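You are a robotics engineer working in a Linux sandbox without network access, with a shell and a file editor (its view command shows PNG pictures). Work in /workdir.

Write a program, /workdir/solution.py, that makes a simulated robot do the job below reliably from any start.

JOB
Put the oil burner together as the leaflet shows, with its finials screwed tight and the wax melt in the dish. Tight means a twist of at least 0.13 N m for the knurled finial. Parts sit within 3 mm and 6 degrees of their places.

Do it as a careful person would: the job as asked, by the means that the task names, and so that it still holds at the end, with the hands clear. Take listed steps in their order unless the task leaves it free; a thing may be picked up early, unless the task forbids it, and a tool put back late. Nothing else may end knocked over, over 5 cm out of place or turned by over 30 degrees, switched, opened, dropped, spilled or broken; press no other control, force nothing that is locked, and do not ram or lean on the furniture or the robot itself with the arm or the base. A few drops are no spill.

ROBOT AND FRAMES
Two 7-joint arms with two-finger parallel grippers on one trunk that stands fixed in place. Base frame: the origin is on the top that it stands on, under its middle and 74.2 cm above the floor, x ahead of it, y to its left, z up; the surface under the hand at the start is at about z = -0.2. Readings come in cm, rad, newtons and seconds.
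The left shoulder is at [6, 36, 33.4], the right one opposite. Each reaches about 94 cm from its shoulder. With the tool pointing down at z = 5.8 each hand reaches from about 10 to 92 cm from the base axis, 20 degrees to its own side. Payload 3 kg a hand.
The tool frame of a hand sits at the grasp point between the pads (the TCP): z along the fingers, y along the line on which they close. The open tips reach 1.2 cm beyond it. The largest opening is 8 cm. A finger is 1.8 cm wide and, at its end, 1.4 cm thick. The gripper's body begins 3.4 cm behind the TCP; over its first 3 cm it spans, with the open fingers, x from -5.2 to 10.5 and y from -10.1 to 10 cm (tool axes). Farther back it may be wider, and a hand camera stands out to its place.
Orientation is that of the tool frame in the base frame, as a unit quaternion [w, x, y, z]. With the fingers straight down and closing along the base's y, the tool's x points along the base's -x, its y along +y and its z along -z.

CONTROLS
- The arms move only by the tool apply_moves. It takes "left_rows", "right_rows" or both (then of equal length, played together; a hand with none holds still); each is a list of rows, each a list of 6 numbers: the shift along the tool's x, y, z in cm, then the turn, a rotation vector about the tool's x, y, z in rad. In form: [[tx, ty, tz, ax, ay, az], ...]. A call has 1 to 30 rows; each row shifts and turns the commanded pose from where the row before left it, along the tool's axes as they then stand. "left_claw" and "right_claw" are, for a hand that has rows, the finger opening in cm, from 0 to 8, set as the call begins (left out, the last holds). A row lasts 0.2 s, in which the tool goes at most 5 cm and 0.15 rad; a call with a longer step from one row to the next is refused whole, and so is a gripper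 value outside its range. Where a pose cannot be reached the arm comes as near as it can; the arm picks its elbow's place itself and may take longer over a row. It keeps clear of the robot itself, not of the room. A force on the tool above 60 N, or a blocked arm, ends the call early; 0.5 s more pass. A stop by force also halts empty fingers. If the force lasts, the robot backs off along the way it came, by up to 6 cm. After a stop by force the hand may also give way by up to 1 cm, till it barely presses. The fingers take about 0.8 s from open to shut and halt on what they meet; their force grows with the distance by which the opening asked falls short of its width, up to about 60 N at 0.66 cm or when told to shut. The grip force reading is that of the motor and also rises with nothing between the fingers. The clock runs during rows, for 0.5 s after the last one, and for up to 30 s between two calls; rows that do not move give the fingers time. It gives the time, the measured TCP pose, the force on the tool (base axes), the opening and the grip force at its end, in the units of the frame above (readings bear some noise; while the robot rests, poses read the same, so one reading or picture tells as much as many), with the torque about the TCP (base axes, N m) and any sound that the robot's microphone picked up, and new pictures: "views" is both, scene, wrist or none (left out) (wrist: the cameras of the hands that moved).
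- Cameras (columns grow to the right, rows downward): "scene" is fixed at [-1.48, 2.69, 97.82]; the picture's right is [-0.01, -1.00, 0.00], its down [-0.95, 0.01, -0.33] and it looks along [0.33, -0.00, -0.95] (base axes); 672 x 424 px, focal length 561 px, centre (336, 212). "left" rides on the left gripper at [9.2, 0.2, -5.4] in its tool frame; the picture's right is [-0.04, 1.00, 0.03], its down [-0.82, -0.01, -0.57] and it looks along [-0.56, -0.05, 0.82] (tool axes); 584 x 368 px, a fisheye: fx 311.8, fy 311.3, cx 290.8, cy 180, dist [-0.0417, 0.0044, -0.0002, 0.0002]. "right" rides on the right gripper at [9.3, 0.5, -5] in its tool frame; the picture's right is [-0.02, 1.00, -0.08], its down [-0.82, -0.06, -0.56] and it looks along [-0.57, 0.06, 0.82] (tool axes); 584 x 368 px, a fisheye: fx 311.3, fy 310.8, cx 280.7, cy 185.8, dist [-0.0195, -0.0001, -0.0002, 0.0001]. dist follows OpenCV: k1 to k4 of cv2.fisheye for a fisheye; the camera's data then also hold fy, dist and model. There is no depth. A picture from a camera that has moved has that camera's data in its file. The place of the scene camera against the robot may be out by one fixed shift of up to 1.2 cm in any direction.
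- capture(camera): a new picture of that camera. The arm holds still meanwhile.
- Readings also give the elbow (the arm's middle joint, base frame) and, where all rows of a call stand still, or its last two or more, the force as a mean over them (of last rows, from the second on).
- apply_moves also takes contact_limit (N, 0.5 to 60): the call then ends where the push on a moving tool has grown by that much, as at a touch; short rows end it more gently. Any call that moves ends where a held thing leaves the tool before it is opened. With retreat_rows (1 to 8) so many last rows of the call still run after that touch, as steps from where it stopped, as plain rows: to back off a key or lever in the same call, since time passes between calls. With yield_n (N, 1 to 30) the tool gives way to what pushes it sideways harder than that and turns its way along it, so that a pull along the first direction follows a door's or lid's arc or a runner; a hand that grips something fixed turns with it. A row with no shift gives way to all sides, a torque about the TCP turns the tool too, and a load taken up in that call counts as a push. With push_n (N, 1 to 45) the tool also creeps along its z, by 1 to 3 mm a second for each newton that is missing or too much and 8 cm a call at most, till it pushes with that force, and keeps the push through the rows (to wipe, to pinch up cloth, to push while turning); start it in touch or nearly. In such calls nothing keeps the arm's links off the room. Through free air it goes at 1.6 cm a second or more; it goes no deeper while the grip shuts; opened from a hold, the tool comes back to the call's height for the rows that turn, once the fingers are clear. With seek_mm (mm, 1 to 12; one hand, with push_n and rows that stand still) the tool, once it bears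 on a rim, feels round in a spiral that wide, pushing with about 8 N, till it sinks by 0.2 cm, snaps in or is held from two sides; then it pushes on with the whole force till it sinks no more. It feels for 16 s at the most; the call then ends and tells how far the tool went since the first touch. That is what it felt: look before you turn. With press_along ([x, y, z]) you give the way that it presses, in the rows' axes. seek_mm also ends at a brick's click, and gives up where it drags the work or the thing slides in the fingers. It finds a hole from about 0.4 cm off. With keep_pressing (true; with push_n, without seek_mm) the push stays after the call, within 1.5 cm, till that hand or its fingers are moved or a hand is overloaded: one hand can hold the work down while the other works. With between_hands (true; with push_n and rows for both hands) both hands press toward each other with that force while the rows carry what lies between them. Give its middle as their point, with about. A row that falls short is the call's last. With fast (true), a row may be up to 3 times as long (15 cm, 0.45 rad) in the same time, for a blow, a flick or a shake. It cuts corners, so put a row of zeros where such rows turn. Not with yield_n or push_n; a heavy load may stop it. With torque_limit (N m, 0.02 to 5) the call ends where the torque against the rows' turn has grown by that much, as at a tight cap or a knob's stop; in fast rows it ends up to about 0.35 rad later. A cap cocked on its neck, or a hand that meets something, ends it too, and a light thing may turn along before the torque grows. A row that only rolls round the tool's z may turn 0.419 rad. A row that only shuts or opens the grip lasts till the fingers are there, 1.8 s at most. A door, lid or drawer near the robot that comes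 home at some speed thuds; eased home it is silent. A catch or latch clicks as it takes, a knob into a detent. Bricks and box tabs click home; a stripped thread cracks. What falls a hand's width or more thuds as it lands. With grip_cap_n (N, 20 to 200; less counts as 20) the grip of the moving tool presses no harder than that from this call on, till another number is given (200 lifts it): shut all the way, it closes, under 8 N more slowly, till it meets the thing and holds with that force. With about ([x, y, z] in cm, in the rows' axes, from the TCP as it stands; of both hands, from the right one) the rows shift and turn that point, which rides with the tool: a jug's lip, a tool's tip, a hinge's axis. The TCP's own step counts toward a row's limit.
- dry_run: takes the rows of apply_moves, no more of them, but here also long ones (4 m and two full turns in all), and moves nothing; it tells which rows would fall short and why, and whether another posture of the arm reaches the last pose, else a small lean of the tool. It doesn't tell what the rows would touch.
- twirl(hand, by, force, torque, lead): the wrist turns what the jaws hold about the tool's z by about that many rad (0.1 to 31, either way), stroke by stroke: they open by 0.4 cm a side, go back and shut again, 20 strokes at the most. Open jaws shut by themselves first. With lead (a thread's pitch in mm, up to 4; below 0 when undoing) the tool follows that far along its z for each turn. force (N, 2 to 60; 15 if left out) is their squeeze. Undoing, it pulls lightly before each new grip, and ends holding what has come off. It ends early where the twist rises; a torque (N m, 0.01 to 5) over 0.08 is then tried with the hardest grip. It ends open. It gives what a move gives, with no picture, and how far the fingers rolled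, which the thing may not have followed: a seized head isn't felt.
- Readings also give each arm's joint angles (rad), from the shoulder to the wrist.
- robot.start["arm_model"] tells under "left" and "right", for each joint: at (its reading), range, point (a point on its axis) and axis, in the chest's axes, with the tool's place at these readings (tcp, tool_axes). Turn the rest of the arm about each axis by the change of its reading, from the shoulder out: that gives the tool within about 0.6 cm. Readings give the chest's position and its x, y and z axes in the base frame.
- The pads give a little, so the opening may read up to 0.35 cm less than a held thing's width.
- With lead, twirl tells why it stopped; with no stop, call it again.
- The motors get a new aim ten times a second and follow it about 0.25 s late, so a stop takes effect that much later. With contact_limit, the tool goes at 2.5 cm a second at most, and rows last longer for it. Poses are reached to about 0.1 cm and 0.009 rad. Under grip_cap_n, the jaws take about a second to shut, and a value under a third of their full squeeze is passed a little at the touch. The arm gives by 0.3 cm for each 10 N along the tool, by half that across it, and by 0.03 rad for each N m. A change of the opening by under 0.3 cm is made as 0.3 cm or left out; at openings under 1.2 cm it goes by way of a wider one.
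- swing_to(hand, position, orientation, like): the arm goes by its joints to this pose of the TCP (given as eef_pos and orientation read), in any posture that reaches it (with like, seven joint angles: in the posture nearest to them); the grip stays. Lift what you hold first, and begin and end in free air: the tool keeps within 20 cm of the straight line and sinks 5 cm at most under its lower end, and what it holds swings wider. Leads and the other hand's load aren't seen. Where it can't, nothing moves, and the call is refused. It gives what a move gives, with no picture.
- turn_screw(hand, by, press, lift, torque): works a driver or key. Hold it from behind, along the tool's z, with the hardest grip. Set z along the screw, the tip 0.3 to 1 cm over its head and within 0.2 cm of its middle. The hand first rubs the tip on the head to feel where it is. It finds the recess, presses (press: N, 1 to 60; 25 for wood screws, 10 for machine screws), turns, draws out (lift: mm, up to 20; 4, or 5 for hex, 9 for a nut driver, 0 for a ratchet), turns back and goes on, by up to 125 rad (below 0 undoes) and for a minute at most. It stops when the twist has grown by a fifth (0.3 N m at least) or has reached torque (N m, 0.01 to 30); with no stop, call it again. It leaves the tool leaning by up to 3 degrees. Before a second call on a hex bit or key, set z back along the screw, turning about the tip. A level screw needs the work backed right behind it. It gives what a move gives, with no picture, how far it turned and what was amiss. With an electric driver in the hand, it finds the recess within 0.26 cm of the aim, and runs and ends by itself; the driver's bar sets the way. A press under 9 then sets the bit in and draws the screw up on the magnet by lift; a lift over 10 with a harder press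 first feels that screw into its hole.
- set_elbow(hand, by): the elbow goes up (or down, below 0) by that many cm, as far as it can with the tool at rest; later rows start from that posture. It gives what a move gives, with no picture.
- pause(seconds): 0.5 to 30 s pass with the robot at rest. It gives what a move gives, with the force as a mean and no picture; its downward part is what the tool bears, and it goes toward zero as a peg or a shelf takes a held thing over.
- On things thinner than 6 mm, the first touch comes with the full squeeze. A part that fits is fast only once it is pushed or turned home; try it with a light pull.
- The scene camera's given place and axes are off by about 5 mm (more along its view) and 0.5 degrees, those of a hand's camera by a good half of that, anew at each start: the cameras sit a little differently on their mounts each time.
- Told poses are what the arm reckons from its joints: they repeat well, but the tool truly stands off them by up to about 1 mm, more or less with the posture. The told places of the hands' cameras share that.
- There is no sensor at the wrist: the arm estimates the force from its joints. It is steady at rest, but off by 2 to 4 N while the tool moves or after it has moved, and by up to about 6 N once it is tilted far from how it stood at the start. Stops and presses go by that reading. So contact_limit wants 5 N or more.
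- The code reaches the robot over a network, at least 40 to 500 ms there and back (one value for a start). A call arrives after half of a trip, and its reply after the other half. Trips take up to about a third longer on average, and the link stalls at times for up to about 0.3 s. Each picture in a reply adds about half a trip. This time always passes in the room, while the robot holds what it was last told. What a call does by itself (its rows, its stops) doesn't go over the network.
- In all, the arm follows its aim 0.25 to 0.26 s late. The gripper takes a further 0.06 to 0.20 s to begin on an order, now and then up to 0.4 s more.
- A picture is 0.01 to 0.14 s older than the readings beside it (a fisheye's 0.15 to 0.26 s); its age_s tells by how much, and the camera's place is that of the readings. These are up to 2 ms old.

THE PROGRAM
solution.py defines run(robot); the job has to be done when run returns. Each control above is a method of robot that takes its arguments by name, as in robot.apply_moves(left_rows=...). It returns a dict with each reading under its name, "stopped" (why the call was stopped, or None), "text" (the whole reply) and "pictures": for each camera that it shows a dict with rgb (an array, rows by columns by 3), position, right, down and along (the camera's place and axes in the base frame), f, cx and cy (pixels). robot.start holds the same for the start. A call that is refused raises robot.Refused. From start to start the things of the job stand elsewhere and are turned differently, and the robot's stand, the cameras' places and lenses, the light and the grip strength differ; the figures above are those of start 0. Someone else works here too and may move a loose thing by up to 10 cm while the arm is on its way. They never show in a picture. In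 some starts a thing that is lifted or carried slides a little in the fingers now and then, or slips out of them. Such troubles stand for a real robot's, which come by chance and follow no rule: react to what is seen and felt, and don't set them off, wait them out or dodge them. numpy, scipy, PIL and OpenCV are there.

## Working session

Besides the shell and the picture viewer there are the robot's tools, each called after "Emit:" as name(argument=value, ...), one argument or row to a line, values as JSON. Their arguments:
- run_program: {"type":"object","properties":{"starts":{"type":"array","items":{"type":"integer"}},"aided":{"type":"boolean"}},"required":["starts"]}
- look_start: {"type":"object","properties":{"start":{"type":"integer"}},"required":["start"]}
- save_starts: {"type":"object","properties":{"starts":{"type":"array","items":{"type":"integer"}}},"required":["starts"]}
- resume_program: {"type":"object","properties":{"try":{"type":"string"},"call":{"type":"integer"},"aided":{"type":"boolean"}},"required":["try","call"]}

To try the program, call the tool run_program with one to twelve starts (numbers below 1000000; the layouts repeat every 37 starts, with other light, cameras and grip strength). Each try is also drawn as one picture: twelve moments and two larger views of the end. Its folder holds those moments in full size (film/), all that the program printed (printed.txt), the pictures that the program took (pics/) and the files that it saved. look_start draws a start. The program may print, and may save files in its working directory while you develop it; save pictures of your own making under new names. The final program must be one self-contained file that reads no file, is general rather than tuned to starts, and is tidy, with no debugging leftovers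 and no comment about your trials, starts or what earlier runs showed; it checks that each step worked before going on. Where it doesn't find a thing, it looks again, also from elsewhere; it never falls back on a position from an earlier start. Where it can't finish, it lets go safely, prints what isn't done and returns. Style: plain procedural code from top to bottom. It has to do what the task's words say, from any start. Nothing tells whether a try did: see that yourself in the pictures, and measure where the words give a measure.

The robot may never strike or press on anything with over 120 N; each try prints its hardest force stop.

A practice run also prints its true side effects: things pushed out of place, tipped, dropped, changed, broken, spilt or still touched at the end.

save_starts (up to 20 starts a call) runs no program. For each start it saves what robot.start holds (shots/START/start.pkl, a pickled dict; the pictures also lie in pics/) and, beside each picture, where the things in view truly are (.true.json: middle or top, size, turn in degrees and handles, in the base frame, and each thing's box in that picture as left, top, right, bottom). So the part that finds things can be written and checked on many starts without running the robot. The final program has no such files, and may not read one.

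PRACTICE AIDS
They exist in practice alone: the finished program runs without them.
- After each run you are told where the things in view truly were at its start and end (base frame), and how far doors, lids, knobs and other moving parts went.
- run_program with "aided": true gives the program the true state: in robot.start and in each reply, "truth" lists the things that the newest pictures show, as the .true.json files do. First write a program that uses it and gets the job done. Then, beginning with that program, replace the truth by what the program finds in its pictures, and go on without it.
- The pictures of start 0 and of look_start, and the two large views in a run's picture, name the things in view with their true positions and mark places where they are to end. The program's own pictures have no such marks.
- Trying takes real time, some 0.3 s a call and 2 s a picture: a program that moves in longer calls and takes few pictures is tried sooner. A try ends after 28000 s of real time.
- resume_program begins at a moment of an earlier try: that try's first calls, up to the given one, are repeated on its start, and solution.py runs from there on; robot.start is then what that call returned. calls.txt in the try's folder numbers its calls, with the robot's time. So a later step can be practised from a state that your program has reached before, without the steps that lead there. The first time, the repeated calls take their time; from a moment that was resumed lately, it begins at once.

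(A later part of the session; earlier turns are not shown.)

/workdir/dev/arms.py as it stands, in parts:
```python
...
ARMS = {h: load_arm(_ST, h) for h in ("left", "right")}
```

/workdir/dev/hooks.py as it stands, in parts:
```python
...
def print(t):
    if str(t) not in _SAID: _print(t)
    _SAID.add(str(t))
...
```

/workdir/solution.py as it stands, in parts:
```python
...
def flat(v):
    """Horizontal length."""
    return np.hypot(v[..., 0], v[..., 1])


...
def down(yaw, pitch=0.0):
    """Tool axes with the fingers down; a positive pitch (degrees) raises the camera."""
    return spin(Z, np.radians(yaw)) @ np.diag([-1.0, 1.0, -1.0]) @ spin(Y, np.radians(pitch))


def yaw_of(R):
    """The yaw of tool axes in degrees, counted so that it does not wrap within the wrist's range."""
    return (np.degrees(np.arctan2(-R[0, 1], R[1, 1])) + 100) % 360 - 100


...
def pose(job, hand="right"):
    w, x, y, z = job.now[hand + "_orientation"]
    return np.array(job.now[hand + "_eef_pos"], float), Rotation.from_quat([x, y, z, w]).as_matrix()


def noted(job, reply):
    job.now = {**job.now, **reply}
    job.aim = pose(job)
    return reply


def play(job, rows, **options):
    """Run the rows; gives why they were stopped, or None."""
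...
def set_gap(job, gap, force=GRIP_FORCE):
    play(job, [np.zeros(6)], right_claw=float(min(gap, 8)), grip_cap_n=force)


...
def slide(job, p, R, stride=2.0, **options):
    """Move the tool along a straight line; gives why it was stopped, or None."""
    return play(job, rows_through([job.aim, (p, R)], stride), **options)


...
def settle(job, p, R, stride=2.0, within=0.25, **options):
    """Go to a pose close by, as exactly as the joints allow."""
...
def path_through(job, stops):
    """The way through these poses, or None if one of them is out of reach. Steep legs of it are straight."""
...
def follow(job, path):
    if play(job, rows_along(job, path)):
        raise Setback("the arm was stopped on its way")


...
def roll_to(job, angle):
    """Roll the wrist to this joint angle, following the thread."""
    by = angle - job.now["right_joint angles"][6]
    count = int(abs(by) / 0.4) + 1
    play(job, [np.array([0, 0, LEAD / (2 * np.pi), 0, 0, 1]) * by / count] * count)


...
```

Emit:
run_program(
  starts=[181,182,183,184,185,186,187,188,189,190,191,192],
  aided=false,
)

```text
start 181: the program ran to its end; ended at 1270 s after 886 calls; force stops 0; side effects: none; picture: runs/047_start181/film.png
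truly, at the start (base frame, cm): candle cup middle [11.7, -12.6, 0.2], turned 25.0 degrees; pink tea light middle [27.5, -30.6, 1.0], turned 35.0 degrees; glass wind shield middle [44.1, -24.9, 2.9], turned -100.0 degrees; brass dish ring middle [39.8, 11.8, 1.4], turned 78.0 degrees; wooden column middle [26.5, 7.4, 3.8], turned 145.0 degrees; wooden column middle [26.2, 11.0, 3.8], turned 166.0 degrees; wooden column middle [26.6, 16.1, 3.8], turned 63.0 degrees; ceramic dish middle [44.2, -2.1, 1.2], turned -63.0 degrees; lavender wax melt middle [36.3, -25.8, 1.1], turned -26.0 degrees; knurled finial middle [35.0, -42.8, 0.4], turned 49.0 degrees; knurled finial middle [29.8, -44.3, 0.4], turned -91.0 degrees; knurled finial middle [19.9, -37.4, 0.4], turned -68.0 degrees; oil burner leaflet middle [60.1, -10.7, 12.6], turned -92.0 degrees; spray bottle trigger middle [81.3, 26.7, 32.9], turned to -0.0 degrees (shut 0.0, open 20.0); wrapped toilet roll middle [58.9, -51.4, 4.3], turned 106.0 degrees; spray bottle middle [84.6, 25.2, 23.8], turned -25.0 degrees
truly, at the end (base frame, cm): glass wind shield middle [30.9, -7.0, 4.4], turned 127.0 degrees; brass dish ring middle [30.4, -6.1, 9.2], turned 27.0 degrees; wooden column middle [28.8, -2.9, 5.4], turned 140.0 degrees; wooden column middle [35.4, -7.2, 5.4], turned 100.0 degrees; ceramic dish middle [30.9, -6.9, 9.7], turned 18.0 degrees; lavender wax melt middle [30.9, -7.0, 10.6], turned -9.0 degrees; knurled finial middle [35.4, -7.2, 10.4], turned -31.0 degrees; knurled finial middle [28.8, -3.0, 10.4], turned -167.0 degrees; knurled finial middle [28.4, -10.8, 10.4], turned 103.0 degrees; marble burner base middle [30.9, -7.0, 5.3], turned -93.0 degrees; green work board middle [34.3, -7.1, 0.5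], turned -92.0 degrees; oil burner leaflet middle [60.1, -10.7, 12.6], turned -92.0 degrees
truly, parts that move: spray bottle trigger turns from 0 (shut) to 20 (open) degrees: -0 at the start, -0 to -0 on the way, -0 at the end
cup: the arm does not reach the cup this way

start 182: the program ran to its end; ended at 1066 s after 651 calls; force stops 0; side effects: none; picture: runs/047_start182/film.png
truly, at the start (base frame, cm): candle cup middle [12.9, 13.0, 0.4], turned -159.0 degrees; pink tea light middle [14.7, -6.5, 0.4], turned 49.0 degrees; glass wind shield middle [42.0, 0.7, 3.0], turned -139.0 degrees; brass dish ring middle [34.7, 23.0, 1.6], turned 89.0 degrees; wooden column middle [22.8, 16.3, 4.0], turned -135.0 degrees; wooden column middle [25.0, 20.1, 4.0], turned 42.0 degrees; wooden column middle [21.7, 27.3, 4.0], turned 33.0 degrees; ceramic dish middle [31.0, -15.7, 1.4], turned 112.0 degrees; lavender wax melt middle [31.0, -8.0, 1.3], turned -121.0 degrees; knurled finial middle [31.4, -25.2, 1.5], turned 132.0 degrees; knurled finial middle [37.3, -14.4, 1.5], turned -5.0 degrees; knurled finial middle [52.2, -19.9, 0.6], turned 7.0 degrees; oil burner leaflet middle [57.3, 5.0, 12.8], turned -89.0 degrees; blue t-shirt middle [41.2, 50.5, 2.4], its own corners (two of the hem, then the upper outer ends) [[34.9, 52.3, -0.3], [37.8, 43.6, -0.3], [40.9, 40.9, -0.3], [36.8, 58.7, -0.3]], the middle of its top edge [51.2, 48.5, -0.3], 20% lying open; clothes peg jaw middle [92.0, -16.1, 11.1], turned to -0.0 degrees (shut 0.0, open 21.0); clothes peg middle [91.8, -17.0, 11.1], turned 172.0 degrees
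truly, at the end (base frame, cm): glass wind shield middle [26.8, 3.7, 4.5], turned 31.0 degrees; brass dish ring middle [26.3, 2.8, 9.2], turned 150.0 degrees; wooden column middle [24.6, 7.4, 5.5], turned 120.0 degrees; wooden column middle [31.3, 3.6, 5.5], turned 12.0 degrees; wooden column middle [24.5, -0.2, 5.5], turned -29.0 degrees; ceramic dish middle [26.7, 3.7, 9.7], turned 122.0 degrees; lavender wax melt middle [26.8, 3.6, 10.6], turned -162.0 degrees; knurled finial middle [24.6, 7.5, 10.4], turned -95.0 degrees; knurled finial middle [31.2, 3.6, 10.4], turned 84.0 degrees; knurled finial middle [24.6, -0.2, 10.4], turned -82.0 degrees; marble burner base middle [26.8, 3.6, 5.4], turned -90.0 degrees; green work board middle [30.1, 3.6, 0.7], turned -90.0 degrees; oil burner leaflet middle [57.3, 5.0, 12.8], turned -89.0 degrees; blue t-shirt middle [41.2, 50.5, 2.4], its own corners (two of the hem, then the upper outer ends) [[34.9, 52.3, -0.3], [37.8, 43.6, -0.3], [40.9, 40.9, -0.3], [36.8, 58.7, -0.3]], the middle of its top edge [51.2, 48.5, -0.3], 20% lying open
truly, parts that move: clothes peg jaw turns from 0 (shut) to 21 (open) degrees: -0 at the start, -0 to -0 on the way, -0 at the end

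start 183: the program ran to its end; ended at 1360 s after 861 calls; force stops 0; side effects: none; picture: runs/047_start183/film.png
truly, at the start (base frame, cm): candle cup middle [13.2, -10.7, 0.1], turned 177.0 degrees; pink tea light middle [10.4, -21.9, 0.1], turned 83.0 degrees; glass wind shield middle [18.2, -37.2, 1.9], turned 71.0 degrees; brass dish ring middle [37.8, 20.1, 1.3], turned 96.0 degrees; wooden column middle [25.5, 15.9, 3.7], turned 143.0 degrees; wooden column middle [26.9, 19.0, 3.7], turned 94.0 degrees; wooden column middle [25.2, 25.5, 3.7], turned 123.0 degrees; ceramic dish middle [34.4, -10.3, 1.1], turned -8.0 degrees; lavender wax melt middle [44.1, -25.6, 1.0], turned 65.0 degrees; knurled finial middle [22.9, -35.1, 0.3], turned -42.0 degrees; knurled finial middle [42.9, -31.8, 0.3], turned -85.0 degrees; knurled finial middle [37.2, -35.2, 0.3], turned 50.0 degrees; blue t-shirt middle [42.8, 48.2, 2.0], its own corners (two of the hem, then the upper outer ends) [[36.4, 49.7, -0.6], [39.7, 41.2, -0.6], [42.8, 38.6, -0.6], [38.0, 56.2, -0.6]], the middle of its top edge [52.8, 46.7, -0.6], 20% lying open
truly, at the end (base frame, cm): candle cup middle [30.5, 0.7, 2.5], turned 99.0 degrees; pink tea light middle [30.5, 0.7, 3.5], turned 76.0 degrees; glass wind shield middle [30.5, 0.8, 4.3], turned 151.0 degrees; brass dish ring middle [30.0, -0.1, 9.0], turned 152.0 degrees; wooden column middle [28.0, 4.5, 5.2], turned 135.0 degrees; wooden column middle [34.9, 0.9, 5.2], turned 66.0 degrees; wooden column middle [28.4, -3.2, 5.2], turned 117.0 degrees; ceramic dish middle [30.5, 0.8, 9.5], turned -26.0 degrees; lavender wax melt middle [30.4, 0.8, 10.4], turned 148.0 degrees; knurled finial middle [28.3, -3.2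, 10.2], turned 140.0 degrees; knurled finial middle [34.9, 0.9, 10.2], turned 105.0 degrees; knurled finial middle [28.0, 4.5, 10.2], turned -114.0 degrees; marble burner base middle [30.4, 0.7, 5.1], turned -88.0 degrees; green work board middle [33.8, 0.9, 0.4], turned -87.0 degrees; oil burner leaflet middle [58.9, 1.9, 12.5], turned -87.0 degrees; blue t-shirt middle [42.8, 48.2, 2.0], its own corners (two of the hem, then the upper outer ends) [[36.4, 49.7, -0.6], [39.7, 41.2, -0.6], [42.8, 38.6, -0.6], [38.0, 56.2, -0.6]], the middle of its top edge [52.8, 46.7, -0.6], 20% lying open
melt: the fingers missed the melt

start 184: the program ran to its end; ended at 1055 s after 656 calls; force stops 0; side effects: none; picture: runs/047_start184/film.png
truly, at the start (base frame, cm): candle cup middle [23.4, -18.4, 1.4], turned 123.0 degrees; pink tea light middle [12.9, -10.2, 0.5], turned -159.0 degrees; glass wind shield middle [16.6, -43.6, 2.3], turned 163.0 degrees; brass dish ring middle [39.7, 13.7, 1.7], turned -88.0 degrees; wooden column middle [27.5, 8.0, 4.0], turned -163.0 degrees; wooden column middle [27.6, 15.5, 4.0], turned 150.0 degrees; wooden column middle [27.5, 20.4, 4.0], turned -79.0 degrees; ceramic dish middle [35.9, -23.0, 1.5], turned -148.0 degrees; lavender wax melt middle [43.7, -28.0, 1.4], turned -174.0 degrees; knurled finial middle [39.9, -14.4, 1.6], turned 23.0 degrees; knurled finial middle [24.0, -31.1, 1.6], turned 75.0 degrees; knurled finial middle [41.3, -24.0, 1.6], turned 171.0 degrees; oil burner leaflet middle [60.9, -6.1, 13.0], turned -88.0 degrees; spray bottle middle [91.5, 37.4, 24.2], turned -21.0 degrees; blue t-shirt middle [46.9, 41.9, 2.5], its own corners (two of the hem, then the upper outer ends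) [[40.7, 43.8, -0.1], [43.3, 35.0, -0.1], [46.2, 32.2, -0.2], [42.7, 50.2, -0.2]], the middle of its top edge [56.8, 39.5, -0.1], 20% lying open; green work board middle [34.1, -4.7, 0.8], turned -92.0 degrees
truly, at the end (base frame, cm): brass dish ring middle [31.9, -4.6, 9.2], turned -92.0 degrees; wooden column middle [29.0, -0.7, 5.5], turned -91.0 degrees; ceramic dish middle [30.9, -4.5, 9.7], turned 149.0 degrees; lavender wax melt middle [31.0, -4.5, 10.6], turned -157.0 degrees; knurled finial middle [35.3, -4.7, 10.4], turned 142.0 degrees; knurled finial middle [28.6, -8.3, 10.4], turned 127.0 degrees; knurled finial middle [28.9, -0.7, 10.4], turned -38.0 degrees; marble burner base middle [31.0, -4.6, 5.4], turned -92.0 degrees; green work board middle [34.2, -4.7, 0.8], turned -92.0 degrees; oil burner leaflet middle [60.9, -6.1, 13.0], turned -88.0 degrees

start 185: the program ran to its end; ended at 1254 s after 880 calls; force stops 0; side effects: none; picture: runs/047_start185/film.png
truly, at the start (base frame, cm): candle cup middle [25.7, -12.8, 1.5], turned -102.0 degrees; pink tea light middle [12.2, -11.7, 0.6], turned 45.0 degrees; glass wind shield middle [40.2, 13.8, 3.3], turned 165.0 degrees; brass dish ring middle [36.6, 24.3, 1.8], turned 89.0 degrees; wooden column middle [24.7, 17.7, 4.2], turned -57.0 degrees; wooden column middle [24.5, 23.3, 4.2], turned 152.0 degrees; wooden column middle [25.5, 26.8, 4.2], turned -128.0 degrees; ceramic dish middle [40.9, -31.4, 0.8], turned -69.0 degrees; lavender wax melt middle [27.0, -22.8, 1.5], turned -121.0 degrees; knurled finial middle [47.2, -14.5, 1.2], turned -6.0 degrees; knurled finial middle [40.8, -7.5, 1.7], turned -60.0 degrees; knurled finial middle [9.0, -21.7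, 0.8], turned 62.0 degrees; oil burner leaflet middle [60.3, 9.4, 13.0], turned -88.0 degrees; blue t-shirt middle [41.7, 52.6, 2.6], its own corners (two of the hem, then the upper outer ends) [[35.3, 54.1, -0.1], [38.6, 45.5, -0.1], [41.8, 43.0, -0.1], [36.9, 60.6, -0.1]], the middle of its top edge [51.7, 51.0, -0.1], 20% lying open; laundry detergent middle [61.0, -42.7, 14.1], turned 69.0 degrees; spray bottle middle [84.6, 45.9, 24.3], turned -67.0 degrees
truly, at the end (base frame, cm): glass wind shield middle [29.2, 5.0, 4.8], turned -9.0 degrees; brass dish ring middle [28.7, 4.2, 9.5], turned 152.0 degrees; wooden column middle [33.7, 5.2, 5.7], turned -43.0 degrees; wooden column middle [26.8, 8.8, 5.7], turned 155.0 degrees; wooden column middle [27.1, 1.0, 5.7], turned -149.0 degrees; ceramic dish middle [29.2, 5.0, 10.0], turned 177.0 degrees; lavender wax melt middle [29.1, 5.0, 10.9], turned -78.0 degrees; knurled finial middle [26.8, 8.8, 10.7], turned 70.0 degrees; knurled finial middle [33.7, 5.2, 10.7], turned -118.0 degrees; knurled finial middle [27.1, 1.0, 10.7], turned -25.0 degrees; marble burner base middle [29.2, 5.0, 5.7], turned -88.0 degrees; green work board middle [32.5, 5.2, 0.9], turned -87.0 degrees; oil burner leaflet middle [60.3, 9.4, 13.0], turned -88.0 degrees; blue t-shirt middle [41.7, 52.6, 2.6], its own corners (two of the hem, then the upper outer ends) [[35.3, 54.1, -0.1], [38.6, 45.5, -0.1], [41.8, 43.0, -0.1], [36.9, 60.6, -0.1]], the middle of its top edge [51.7, 51.0, -0.1], 20% lying open; starch box middle [22.2, 49.9, 6.3], turned 123.0 degrees
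truly, parts that move: clothes peg jaw turns from 0 (shut) to 21 (open) degrees: -0 at the start, -0 to -0 on the way, -0 at the end
shield: the shield slipped out of the fingers
finial: the arm does not reach the finial this way

start 186: the program ran to its end; ended at 1282 s after 789 calls; force stops 0; side effects: none; picture: runs/047_start186/film.png
truly, at the start (base frame, cm): candle cup middle [8.1, -15.8, -0.1], turned 144.0 degrees; pink tea light middle [23.3, -29.6, 0.7], turned 18.0 degrees; glass wind shield middle [31.9, -28.2, 2.5], turned -143.0 degrees; brass dish ring middle [34.9, 10.4, 1.0], turned 89.0 degrees; wooden column middle [23.2, 4.5, 3.4], turned -124.0 degrees; wooden column middle [23.8, 11.0, 3.4], turned -33.0 degrees; wooden column middle [23.4, 16.3, 3.4], turned -1.0 degrees; ceramic dish middle [17.7, -46.5, 0.0], turned 93.0 degrees; lavender wax melt middle [40.1, -14.5, 0.8], turned 94.0 degrees; knurled finial middle [41.6, -31.2, 0.9], turned -36.0 degrees; knurled finial middle [36.1, -16.8, 0.9], turned -153.0 degrees; knurled finial middle [32.7, -43.2, 0.1], turned 41.0 degrees; spray bottle trigger middle [77.4, 39.6, 32.6], turned to -0.0 degrees (shut 0.0, open 20.0); sealed water bottle middle [51.9, -51.3, 9.8], turned -22.0 degrees; spray bottle middle [80.4, 37.5, 23.6], turned -34.0 degrees; oil burner leaflet middle [57.7, -7.8, 12.3], turned -93.0 degrees
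truly, at the end (base frame, cm): brass dish ring middle [26.9, -7.4, 8.6], turned 31.0 degrees; wooden column middle [25.2, -4.4, 4.9], turned -136.0 degrees; wooden column middle [25.3, -12.1, 4.9], turned 118.0 degrees; ceramic dish middle [27.4, -8.3, 9.1], turned 73.0 degrees; lavender wax melt middle [27.4, -8.2, 10.0], turned 64.0 degrees; knurled finial middle [31.9, -8.2, 9.8], turned 135.0 degrees; knurled finial middle [25.3, -12.1, 9.8], turned -51.0 degrees; knurled finial middle [25.2, -4.5, 9.8], turned 136.0 degrees; marble burner base middle [27.4, -8.2, 4.8], turned -89.0 degrees; green work board middle [30.7, -8.2, 0.1], turned -89.0 degrees; oil burner leaflet middle [57.7, -7.8, 12.3], turned -93.0 degrees
truly, parts that move: spray bottle trigger turns from 0 (shut) to 20 (open) degrees: -0 at the start, -0 to -0 on the way, -0 at the end; clothes peg jaw turns from 0 (shut) to 21 (open) degrees: -0 at the start, -0 to -0 on the way, -0 at the end

start 187: the program ran to its end; ended at 1297 s after 680 calls; force stops 0; side effects: none; picture: runs/047_start187/film.png
truly, at the start (base frame, cm): candle cup middle [14.2, 7.4, 0.3], turned -7.0 degrees; pink tea light middle [17.6, -21.8, 0.9], turned 152.0 degrees; glass wind shield middle [41.1, 7.3, 3.0], turned 22.0 degrees; brass dish ring middle [36.3, 19.7, 1.5], turned 88.0 degrees; wooden column middle [24.2, 14.9, 4.0], turned -121.0 degrees; wooden column middle [25.0, 19.0, 4.0], turned -88.0 degrees; wooden column middle [26.1, 25.0, 4.0], turned -34.0 degrees; ceramic dish middle [31.8, -13.4, 1.3], turned 70.0 degrees; lavender wax melt middle [40.7, -27.1, 1.2], turned -131.0 degrees; knurled finial middle [38.2, -36.1, 0.5], turned -88.0 degrees; knurled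 finial middle [31.0, -37.2, 0.5], turned -59.0 degrees; knurled finial middle [21.1, -28.3, 1.4], turned 133.0 degrees; blue t-shirt middle [43.0, 47.0, 2.2], its own corners (two of the hem, then the upper outer ends) [[36.7, 48.9, -0.4], [39.5, 40.1, -0.4], [42.5, 37.4, -0.5], [38.6, 55.3, -0.5]], the middle of its top edge [52.9, 44.9, -0.4], 20% lying open; spray bottle trigger middle [52.1, -54.3, 21.9], turned to -0.0 degrees (shut 0.0, open 20.0); oil burner leaflet middle [58.4, 3.8, 12.7], turned -87.0 degrees; clothes peg middle [85.7, -24.7, 10.9], turned 111.0 degrees
truly, at the end (base frame, cm): glass wind shield middle [27.9, 0.3, 4.6], turned 107.0 degrees; brass dish ring middle [27.5, 1.2, 9.5], turned 29.0 degrees; wooden column middle [25.7, 4.3, 5.6], turned -139.0 degrees; wooden column middle [25.6, -3.8, 5.6], turned -57.0 degrees; ceramic dish middle [28.0, 0.3, 10.1], turned 139.0 degrees; lavender wax melt middle [27.9, 0.3, 11.0], turned -121.0 degrees; knurled finial middle [32.6, 0.2, 10.8], turned 99.0 degrees; knurled finial middle [25.6, 4.3, 10.8], turned 143.0 degrees; knurled finial middle [25.5, -3.8, 10.8], turned -81.0 degrees; marble burner base middle [27.9, 0.2, 5.5], turned -91.0 degrees; green work board middle [31.4, 0.2, 0.5], turned -90.0 degrees; oil burner leaflet middle [58.4, 3.8, 12.7], turned -87.0 degrees; blue t-shirt middle [43.0, 47.0, 2.2], its own corners (two of the hem, then the upper outer ends) [[36.7, 48.9, -0.4], [39.5, 40.1, -0.4], [42.5, 37.4, -0.5], [38.6, 55.3, -0.5]], the middle of its top edge [52.9, 44.9, -0.4], 20% lying open
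truly, parts that move: spray bottle trigger turns from 0 (shut) to 20 (open) degrees: -0 at the start, -0 to -0 on the way, -0 at the end; clothes peg jaw turns from 0 (shut) to 21 (open) degrees: -0 at the start, -0 to -0 on the way, -0 at the end

start 188: the program ran to its end; ended at 1342 s after 698 calls; force stops 0; side effects: none; picture: runs/047_start188/film.png
truly, at the start (base frame, cm): candle cup middle [13.3, 10.5, 0.5], turned -8.0 degrees; pink tea light middle [13.9, -13.5, 0.4], turned -64.0 degrees; glass wind shield middle [36.3, -29.2, 2.2], turned -73.0 degrees; brass dish ring middle [33.0, 24.0, 1.6], turned 86.0 degrees; wooden column middle [21.8, 18.9, 4.0], turned 139.0 degrees; wooden column middle [20.1, 22.6, 4.0], turned 85.0 degrees; wooden column middle [19.9, 29.0, 4.0], turned 136.0 degrees; ceramic dish middle [34.8, -9.6, 1.5], turned 82.0 degrees; lavender wax melt middle [54.1, -17.7, 0.5], turned -143.0 degrees; knurled finial middle [21.8, -27.8, 0.7], turned 100.0 degrees; knurled finial middle [39.7, 12.9, 1.5], turned 27.0 degrees; knurled finial middle [26.3, -31.8, 0.7], turned 94.0 degrees; oil burner leaflet middle [56.8, 8.2, 12.9], turned -82.0 degrees; blue t-shirt middle [37.6, 53.1, 2.4], its own corners (two of the hem, then the upper outer ends) [[31.1, 54.3, -0.2], [34.8, 45.9, -0.2], [38.1, 43.5, -0.2], [32.4, 60.9, -0.2]], the middle of its top edge [47.7, 51.9, -0.2], 20% lying open; light bulb middle [58.4, -30.2, 4.9], turned -2.0 degrees; clothes peg jaw middle [95.8, -13.6, 11.2], turned to -0.0 degrees (shut 0.0, open 21.0)
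truly, at the end (base frame, cm): candle cup middle [27.1, 4.9, 2.8], turned 167.0 degrees; pink tea light middle [27.1, 4.9, 3.8], turned -131.0 degrees; glass wind shield middle [27.1, 4.9, 4.5], turned -80.0 degrees; brass dish ring middle [26.7, 4.1, 9.1], turned 155.0 degrees; wooden column middle [31.5, 5.3, 5.5], turned 163.0 degrees; wooden column middle [24.7, 8.5, 5.5], turned 40.0 degrees; wooden column middle [25.3, 1.0, 5.5], turned -153.0 degrees; ceramic dish middle [27.1, 5.0, 9.7], turned 76.0 degrees; lavender wax melt middle [27.2, 4.9, 10.5], turned -28.0 degrees; knurled finial middle [25.3, 1.0, 10.3], turned -97.0 degrees; knurled finial middle [31.5, 5.3, 10.3], turned 150.0 degrees; knurled finial middle [24.7, 8.5, 10.3], turned -64.0 degrees; marble burner base middle [27.2, 4.9, 5.4], turned -85.0 degrees; green work board middle [30.4, 5.3, 0.7], turned -85.0 degrees; oil burner leaflet middle [56.8, 8.2, 12.9], turned -82.0 degrees; blue t-shirt middle [37.6, 53.1, 2.4], its own corners (two of the hem, then the upper outer ends) [[31.1, 54.3, -0.2], [34.8, 45.9, -0.2], [38.1, 43.5, -0.2], [32.4, 60.9, -0.2]], the middle of its top edge [47.7, 51.9, -0.2], 20% lying open
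truly, parts that move: clothes peg jaw turns from 0 (shut) to 21 (open) degrees: -0 at the start, -0 to -0 on the way, -0 at the end

start 189: the program ran to its end; ended at 1100 s after 693 calls; force stops 0; side effects: none; picture: runs/047_start189/film.png
truly, at the start (base frame, cm): candle cup middle [20.7, -9.1, 1.7], turned -164.0 degrees; pink tea light middle [14.7, -0.4, 0.8], turned 97.0 degrees; glass wind shield middle [35.5, -29.6, 2.6], turned -141.0 degrees; brass dish ring middle [34.4, 26.5, 2.0], turned -85.0 degrees; wooden column middle [23.1, 21.4, 4.4], turned -137.0 degrees; wooden column middle [25.0, 23.6, 4.4], turned 118.0 degrees; wooden column middle [22.5, 32.1, 4.4], turned 98.0 degrees; ceramic dish middle [19.4, -32.5, 1.0], turned -125.0 degrees; lavender wax melt middle [42.3, 7.2, 1.7], turned 7.0 degrees; knurled finial middle [15.4, -18.7, 1.0], turned -70.0 degrees; knurled finial middle [42.7, -7.2, 1.9], turned 113.0 degrees; knurled finial middle [52.2, -13.5, 1.0], turned -171.0 degrees; oil burner leaflet middle [58.5, 12.0, 13.3], turned -85.0 degrees; blue t-shirt middle [40.3, 55.0, 2.8], its own corners (two of the hem, then the upper outer ends) [[33.9, 56.5, 0.2], [37.2, 47.9, 0.2], [40.3, 45.3, 0.1], [35.5, 63.0, 0.1]], the middle of its top edge [50.4, 53.4, 0.2], 20% lying open; spray bottle middle [84.9, 43.5, 24.5], turned -100.0 degrees; light bulb middle [61.7, -19.0, 5.2], turned -177.0 degrees
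truly, at the end (base frame, cm): brass dish ring middle [28.6, 7.6, 9.7], turned -88.0 degrees; wooden column middle [25.3, 11.2, 5.9], turned 134.0 degrees; wooden column middle [32.1, 7.7, 5.9], turned 100.0 degrees; wooden column middle [25.6, 3.6, 5.9], turned 21.0 degrees; ceramic dish middle [27.7, 7.6, 10.2], turned -93.0 degrees; lavender wax melt middle [27.7, 7.6, 11.1], turned 19.0 degrees; knurled finial middle [25.3, 11.3, 10.9], turned -108.0 degrees; knurled finial middle [32.1, 7.7, 10.9], turned 17.0 degrees; knurled finial middle [25.6, 3.6, 10.9], turned -33.0 degrees; marble burner base middle [27.6, 7.5, 5.8], turned -88.0 degrees; green work board middle [31.0, 7.7, 1.1], turned -87.0 degrees; oil burner leaflet middle [58.5, 12.0, 13.3], turned -85.0 degrees; blue t-shirt middle [40.3, 55.0, 2.8], its own corners (two of the hem, then the upper outer ends) [[33.9, 56.5, 0.2], [37.2, 47.9, 0.2], [40.3, 45.3, 0.1], [35.5, 63.0, 0.1]], the middle of its top edge [50.4, 53.4, 0.2], 20% lying open
truly, parts that move: clothes peg jaw turns from 0 (shut) to 21 (open) degrees: -0 at the start, -0 to -0 on the way, -0 at the end
ring: the ring slipped out of the fingers
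finial: the arm does not reach the finial this way
finial: the arm does not reach the finial this way

start 190: the program ran to its end; ended at 1357 s after 883 calls; force stops 0; side effects: none; picture: runs/047_start190/film.png
truly, at the start (base frame, cm): candle cup middle [30.1, 6.3, 1.1], turned 107.0 degrees; pink tea light middle [12.6, -18.4, 0.2], turned 179.0 degrees; glass wind shield middle [38.3, 2.8, 2.9], turned 45.0 degrees; brass dish ring middle [34.6, 16.8, 1.4], turned 100.0 degrees; wooden column middle [24.4, 10.1, 3.8], turned 10.0 degrees; wooden column middle [23.2, 14.8, 3.8], turned 59.0 degrees; wooden column middle [21.7, 21.3, 3.8], turned -11.0 degrees; ceramic dish middle [20.4, -38.9, 0.4], turned -129.0 degrees; lavender wax melt middle [38.9, -10.4, 1.1], turned -104.0 degrees; knurled finial middle [29.0, -30.4, 1.3], turned 112.0 degrees; knurled finial middle [41.9, -15.7, 1.3], turned -37.0 degrees; knurled finial middle [28.8, -43.9, 0.4], turned 38.0 degrees; oil burner leaflet middle [58.6, -2.9, 12.6], turned -85.0 degrees; blue t-shirt middle [39.1, 44.8, 2.2], its own corners (two of the hem, then the upper outer ends) [[32.6, 46.0, -0.5], [36.3, 37.6, -0.5], [39.6, 35.2, -0.5], [33.9, 52.6, -0.5]], the middle of its top edge [49.2, 43.7, -0.4], 20% lying open; spray bottle trigger middle [87.0, 42.0, 32.9], turned to -0.0 degrees (shut 0.0, open 20.0); spray bottle middle [88.5, 38.7, 23.9], turned -64.0 degrees
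truly, at the end (base frame, cm): candle cup middle [28.7, -3.2, 2.6], turned 12.0 degrees; pink tea light middle [28.7, -3.1, 3.6], turned 164.0 degrees; glass wind shield middle [28.7, -3.2, 4.4], turned -9.0 degrees; brass dish ring middle [28.3, -4.1, 9.1], turned 155.0 degrees; wooden column middle [33.2, -2.8, 5.4], turned 36.0 degrees; wooden column middle [26.2, 0.5, 5.4], turned 158.0 degrees; wooden column middle [26.8, -7.3, 5.4], turned -119.0 degrees; ceramic dish middle [28.8, -3.1, 9.7], turned -104.0 degrees; lavender wax melt middle [28.8, -3.1, 10.6], turned -49.0 degrees; knurled finial middle [26.2, 0.5, 10.4], turned 56.0 degrees; knurled finial middle [33.2, -2.8, 10.4], turned -125.0 degrees; knurled finial middle [26.8, -7.3, 10.4], turned -58.0 degrees; marble burner base middle [28.7, -3.2, 5.3], turned -85.0 degrees; green work board middle [32.1, -2.9, 0.5], turned -85.0 degrees; oil burner leaflet middle [58.6, -2.9, 12.6], turned -85.0 degrees; blue t-shirt middle [39.1, 44.8, 2.2], its own corners (two of the hem, then the upper outer ends) [[32.6, 46.0, -0.5], [36.3, 37.6, -0.5], [39.6, 35.2, -0.5], [33.9, 52.6, -0.5]], the middle of its top edge [49.2, 43.7, -0.4], 20% lying open
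truly, parts that move: spray bottle trigger turns from 0 (shut) to 20 (open) degrees: -0 at the start, -0 to -0 on the way, -0 at the end

start 191: the program ran to its end; ended at 1312 s after 670 calls; force stops 0; side effects: none; picture: runs/047_start191/film.png
truly, at the start (base frame, cm): candle cup middle [14.1, -5.5, -0.1], turned 178.0 degrees; pink tea light middle [29.4, -1.6, 0.7], turned 104.0 degrees; glass wind shield middle [35.6, -5.5, 2.6], turned -38.0 degrees; brass dish ring middle [40.0, 27.4, 1.1], turned 79.0 degrees; wooden column middle [25.3, 23.2, 3.6], turned -51.0 degrees; wooden column middle [25.3, 28.8, 3.6], turned -134.0 degrees; wooden column middle [29.9, 32.5, 3.6], turned -79.0 degrees; ceramic dish middle [31.2, -22.1, 0.9], turned -114.0 degrees; lavender wax melt middle [18.6, -26.4, -0.1], turned 156.0 degrees; knurled finial middle [42.8, -9.4, 1.0], turned -48.0 degrees; knurled finial middle [50.0, -19.5, 0.1], turned -77.0 degrees; knurled finial middle [16.0, -16.7, 0.1], turned 71.0 degrees; oil burner leaflet middle [58.4, 7.0, 12.3], turned -96.0 degrees; blue t-shirt middle [48.5, 54.1, 1.8], its own corners (two of the hem, then the upper outer ends) [[42.4, 56.4, -0.8], [44.5, 47.5, -0.8], [47.3, 44.5, -0.9], [44.8, 62.7, -0.9]], the middle of its top edge [58.3, 51.2, -0.8], 20% lying open; hand soap dispenser middle [63.7, -28.7, 7.9], turned -59.0 degrees; marble burner base middle [29.8, 8.6, 5.1], turned -95.0 degrees
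truly, at the end (base frame, cm): pink tea light middle [29.9, 8.8, 3.4], turned 141.0 degrees; glass wind shield middle [29.9, 8.8, 4.2], turned -53.0 degrees; brass dish ring middle [29.2, 8.0, 9.0], turned 145.0 degrees; wooden column middle [34.5, 8.4, 5.2], turned -37.0 degrees; wooden column middle [27.9, 13.1, 5.2], turned -140.0 degrees; wooden column middle [27.2, 5.1, 5.2], turned -158.0 degrees; ceramic dish middle [29.9, 8.9, 9.6], turned -90.0 degrees; lavender wax melt middle [29.9, 8.8, 10.5], turned 131.0 degrees; knurled finial middle [34.4, 8.4, 10.3], turned -68.0 degrees; knurled finial middle [27.9, 13.0, 10.3], turned -28.0 degrees; knurled finial middle [27.1, 5.0, 10.3], turned 91.0 degrees; marble burner base middle [29.8, 8.8, 5.1], turned -95.0 degrees; green work board middle [33.3, 8.5, 0.1], turned -95.0 degrees; oil burner leaflet middle [58.4, 7.0, 12.3], turned -96.0 degrees; blue t-shirt middle [48.5, 54.1, 1.8], its own corners (two of the hem, then the upper outer ends) [[42.4, 56.4, -0.8], [44.5, 47.5, -0.8], [47.3, 44.5, -0.9], [44.8, 62.7, -0.9]], the middle of its top edge [58.3, 51.2, -0.8], 20% lying open
truly, parts that move: clothes peg jaw turns from 0 (shut) to 21 (open) degrees: -0 at the start, -0 to -0 on the way, -0 at the end
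finial: the finial slipped out of the fingers

start 192: the program ran to its end; ended at 1041 s after 631 calls; force stops 0; side effects: none; picture: runs/047_start192/film.png
truly, at the start (base frame, cm): candle cup middle [10.3, 0.0, 0.0], turned 61.0 degrees; pink tea light middle [18.4, -14.4, -0.1], turned 170.0 degrees; glass wind shield middle [36.0, -3.0, 2.6], turned 146.0 degrees; brass dish ring middle [36.7, 27.3, 1.1], turned -61.0 degrees; wooden column middle [25.1, 22.6, 3.5], turned -57.0 degrees; wooden column middle [23.2, 26.9, 3.5], turned -145.0 degrees; wooden column middle [23.4, 33.4, 3.5], turned 115.0 degrees; ceramic dish middle [36.9, -26.9, 0.1], turned 57.0 degrees; lavender wax melt middle [45.5, -16.3, 0.8], turned 159.0 degrees; knurled finial middle [40.0, -5.3, 1.0], turned -54.0 degrees; knurled finial middle [54.2, -19.9, 0.2], turned -173.0 degrees; knurled finial middle [45.6, -5.3, 1.0], turned 154.0 degrees; oil burner leaflet middle [60.5, 13.2, 12.4], turned -83.0 degrees; blue t-shirt middle [40.8, 56.1, 1.9], its own corners (two of the hem, then the upper outer ends) [[34.4, 57.3, -0.7], [38.0, 48.9, -0.7], [41.2, 46.4, -0.8], [35.8, 63.9, -0.8]], the middle of its top edge [50.9, 54.8, -0.7], 20% lying open; green work board middle [33.3, 8.3, 0.2], turned -85.0 degrees; marble burner base middle [30.0, 8.1, 4.9], turned -85.0 degrees
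truly, at the end (base frame, cm): glass wind shield middle [30.0, 8.2, 4.1], turned 161.0 degrees; brass dish ring middle [31.0, 8.2, 8.7], turned -85.0 degrees; wooden column middle [27.5, 11.8, 5.0], turned -171.0 degrees; wooden column middle [28.1, 4.1, 5.0], turned 140.0 degrees; ceramic dish middle [30.0, 8.1, 9.2], turned 111.0 degrees; lavender wax melt middle [30.0, 8.1, 10.1], turned -116.0 degrees; knurled finial middle [34.4, 8.5, 9.9], turned -29.0 degrees; knurled finial middle [27.5, 11.8, 9.9], turned -75.0 degrees; knurled finial middle [28.1, 4.1, 9.9], turned -158.0 degrees; marble burner base middle [30.0, 8.1, 4.9], turned -86.0 degrees; green work board middle [33.3, 8.4, 0.2], turned -85.0 degrees; oil burner leaflet middle [60.5, 13.2, 12.4], turned -83.0 degrees; blue t-shirt middle [40.8, 56.1, 1.9], its own corners (two of the hem, then the upper outer ends) [[34.4, 57.3, -0.7], [38.0, 48.9, -0.7], [41.2, 46.4, -0.8], [35.8, 63.9, -0.8]], the middle of its top edge [50.9, 54.8, -0.7], 20% lying open; cleanser dispenser middle [17.2, 52.0, 8.0], turned -7.0 degrees
```

```bash
cd /workdir; cmp solution.py dev/final_047.py && cmp solution.py runs/047_start181/solution.py && echo same; ls runs/047_start184 runs/047_start184/film; ls runs/047_start184/pics | tail -24 | tr '\n' ' '; echo; cat runs/047_start*/calls.txt | cut -d' ' -f4- | cut -c1-90 | sed 's/[0-9.]\+/N/g' | sort | uniq -c | sort -rn | head -12; f=$(ls runs/047_start184/pics/*.json | tail -1); cut -c1-600 $f | head -40 | tr -d '\n '
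```

```text
same
runs/047_start184:
calls.txt
film
film.png
pics
printed.txt
solution.py

runs/047_start184/film:
00_0s.png
01_47s.png
02_85s.png
03_126s.png
04_190s.png
05_265s.png
06_333s.png
07_462s.png
08_637s.png
09_830s.png
10_924s.png
11_1055s.png
548_right.json 548_right.png 558_right.json 558_right.png 566_right.json 566_right.png 657_right.json 657_right.png 661_right.json 661_right.png 664_right.json 664_right.png 675_right.json 675_right.png 682_right.json 682_right.png 686_right.json 686_right.png 690_right.json 690_right.png 700_right.json 700_right.png 707_right.json 707_right.png 
   7942 apply_moves
    985 dry_run
     38 set_elbow
     13 swing_to
{"position":[27.05,-10.91,24.84],"right":[-0.8404,0.5377,-0.0681],"down":[0.4826,0.7995,0.3578],"along":[0.2469,0.2677,-0.9313],"f":296.9,"cx":281.3,"cy":189.0,"fy":296.4,"dist":[0.0144,0.0063,0.0007,-0.0001],"model":"fisheye","age_s":0.19}
```

```bash
cd /workdir; cat > dev/mont47.py <<'E'
import glob,json,cv2,numpy as np
B={181:(30.9,-7.0),182:(26.8,3.6),183:(30.4,.7),184:(31,-4.6),185:(29.2,5),186:(27.4,-8.2),187:(27.9,.2),188:(27.2,4.9),189:(27.6,7.5),190:(28.7,-3.2),191:(29.8,8.8),192:(30,8.1)}
def crop(f,c,txt):
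    j=json.load(open(f)); im=cv2.imread(f[:-4]+'png'); eye=np.array(j['position']); A=np.array([j['right'],j['down'],j['along']])
    d=c-eye; L=np.linalg.norm(d); d/=L; r=np.cross(d,[0,0,1]); r/=np.linalg.norm(r); dn=np.cross(d,r)
    u,v=np.meshgrid(np.linspace(-8,8,300),np.linspace(-8,8,300))
    P=(d*L+u[...,None]*r+v[...,None]*dn)@A.T; rr=np.hypot(P[...,0],P[...,1]); th=np.arctan2(rr,P[...,2]); k=j['dist']
    t=th*(1+k[0]*th**2+k[1]*th**4+k[2]*th**6+k[3]*th**8)/rr
    o=cv2.remap(im,(j['cx']+j['f']*t*P[...,0]).astype('f4'),(j['cy']+j['fy']*t*P[...,1]).astype('f4'),cv2.INTER_CUBIC)
    cv2.putText(o,txt,(4,18),0,.6,(0,0,255),2); return o
a=[];b=[]
for s,xy in B.items():
    F=sorted(glob.glob(f'runs/047_start{s}/pics/*_right.json'),key=lambda f:int(f.split('/')[-1].split('_')[0])); N=[int(f.split('/')[-1].split('_')[0]) for f in F]
    gaps=[i+1 for i in range(len(N)-1) if N[i+1]-N[i]>60]; print(s,[N[i]-N[i-1] for i in gaps])
    a.append(crop(F[gaps[-1]],np.r_[xy,6.],str(s))); b.append(crop(F[-1],np.r_[xy,7.],str(s)))
for n,x in (('before_dish',a),('end',b)):
    cv2.imwrite(f'v/m47_{n}.png',np.vstack([np.hstack(x[i:i+4]) for i in (0,4,8)]))
E
python3 dev/mont47.py
```

```text
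181 [139, 139, 174]
182 [101, 107, 96]
183 [141, 138, 173]
184 [90, 93, 91]
185 [142, 172, 138]
186 [92, 138, 123]
187 [91, 99, 90]
188 [100, 97, 97]
189 [90, 90, 93]
190 [175, 139, 172]
191 [92, 89, 88]
192 [92, 95, 89]
```

View /workdir/v/m47_before_dish.png

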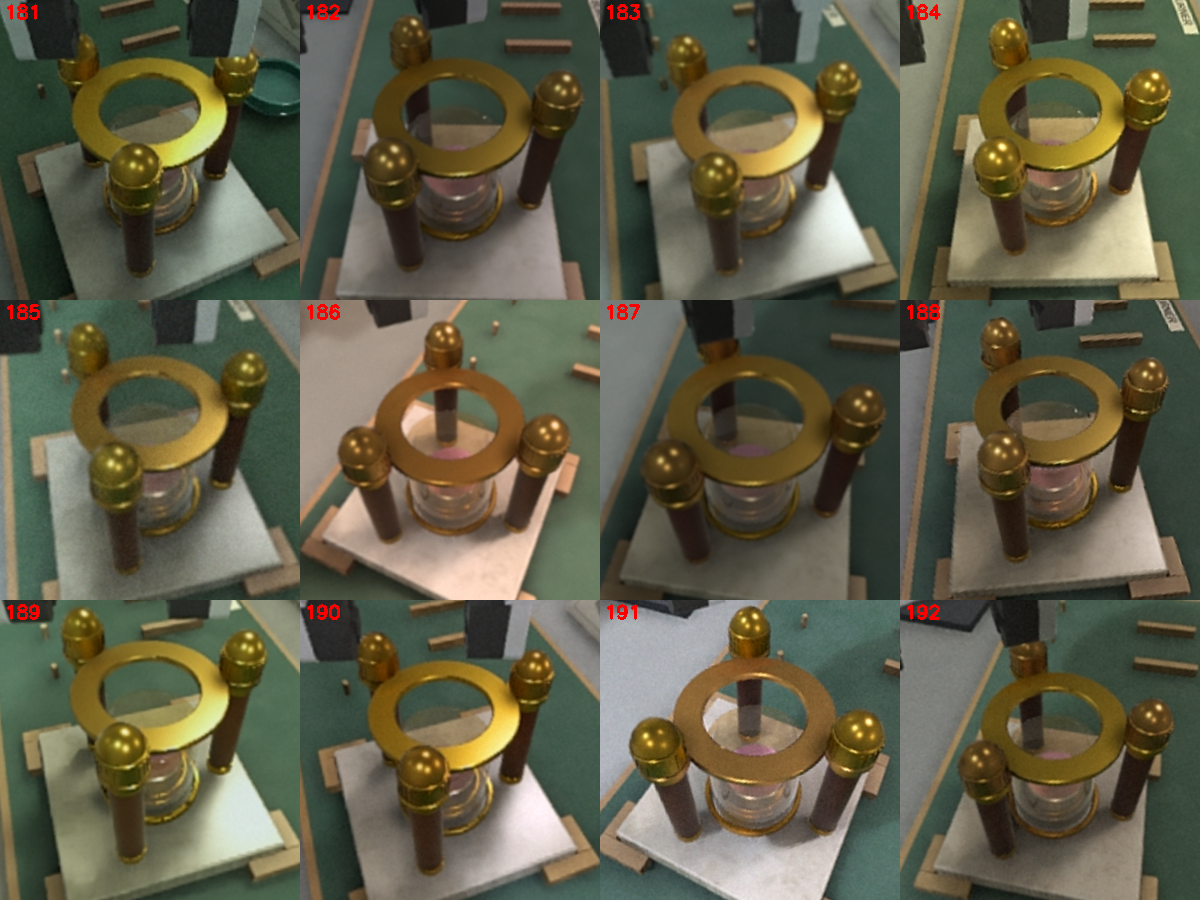

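View /workdir/v/m47_end.png

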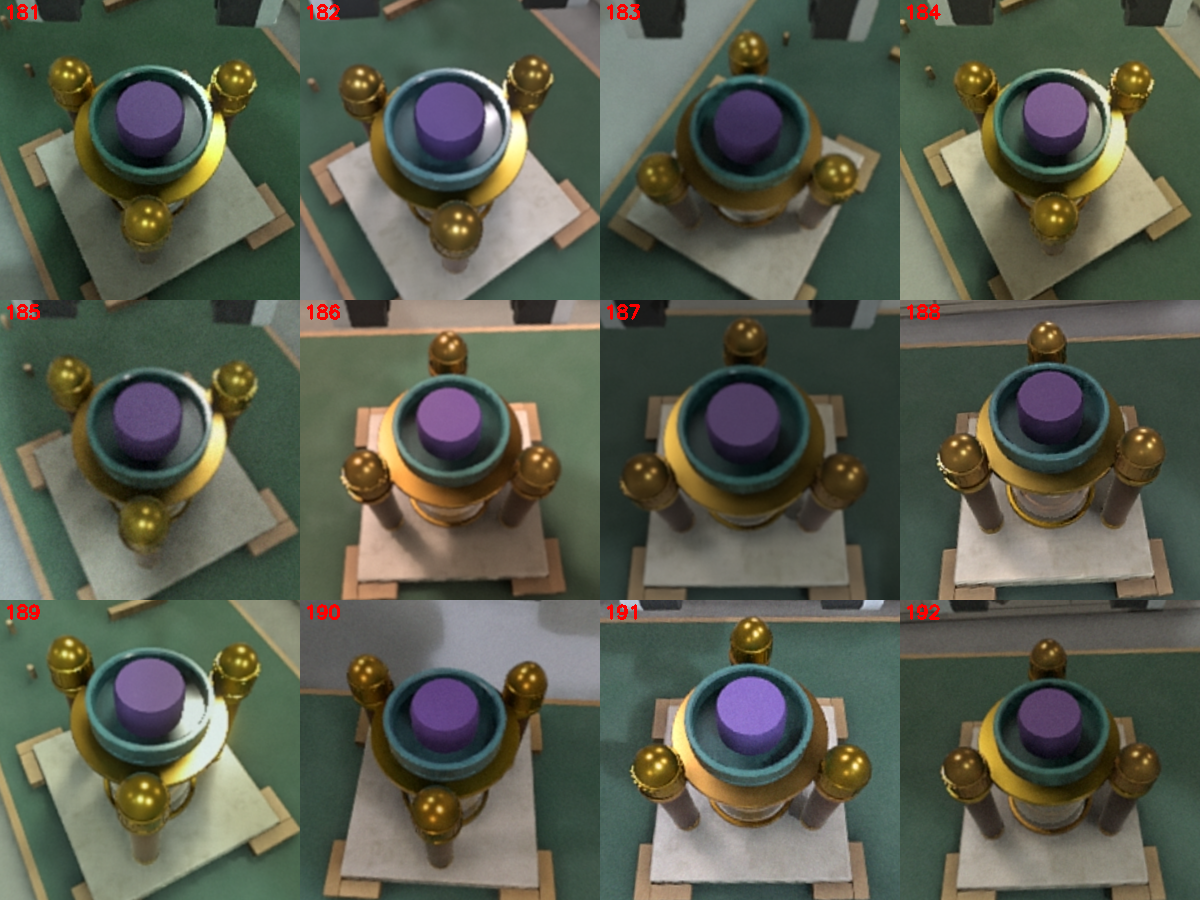

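```bash
cd /workdir/dev; cat > probe_hold.py <<'E'


def run(robot):
    job = Record(robot=robot, now={}, arms=ARMS, mount=np.zeros(6), held=None)
    noted(job, robot.start)
    play(job, [np.zeros(6)], views="both")
    fins = [np.array(t['centre']) for t in job.now['truth'] if 'finial' in t['name']]
    def angle(c):
        play(job, [np.zeros(6)], views="wrist")
        return ([t['yaw'] for t in job.now['truth'] if 'finial' in t['name'] and flat(t['centre'] - c) < 1] + [np.nan])[0]
    def nudge():
        play(job, [[0, 0, 0, 0, 0, 0.045]]); return job.now['right_moment'][2]
    for c in fins:
        d = c - np.mean(fins, 0); D = down((np.degrees(np.arctan2(d[1], d[0])) + 30) % 180 - 30)
        follow(job, path_through(job, [(np.r_[c[:2], 20], D)]))
        set_gap(job, 2.9)
        slide(job, c + 3 * Z, D); settle(job, c + 0.55 * Z, D, 0.4, contact_limit=8)
        roll_to(job, -1.8); D = down(yaw_of(pose(job)[1]))
        M = {2.9: [], 0: []}; a = [angle(c)]
        for rep in range(3):
            for gap in (2.9, 0):
                settle(job, c + 0.55 * Z, D, within=0.5); set_gap(job, gap, force=200)
                M[gap].append([nudge() for _ in range(14)]); set_gap(job, 2.9)
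            a.append(angle(c))
        T = np.array(M[0]) - np.mean(M[2.9])
        print(c, 'true turn per 36 deg stroke', (-np.diff(a) + 180) % 360 - 180)
        print('  first', np.round(T[0], 2).tolist()); print('  mean ', np.round(T.mean(0), 2).tolist())
        slide(job, np.r_[c[:2], 20], job.aim[1])
E
cat final_047.py arms.py probe_hold.py > ../solution.py; ls ../runs/047_start190/pics | grep json | sed 's/_.*//' | sort -n | tail -16 | tr '\n' ' '
```

```text
668 671 682 688 860 864 868 880 891 894 904 912 917 921 932 939 
```

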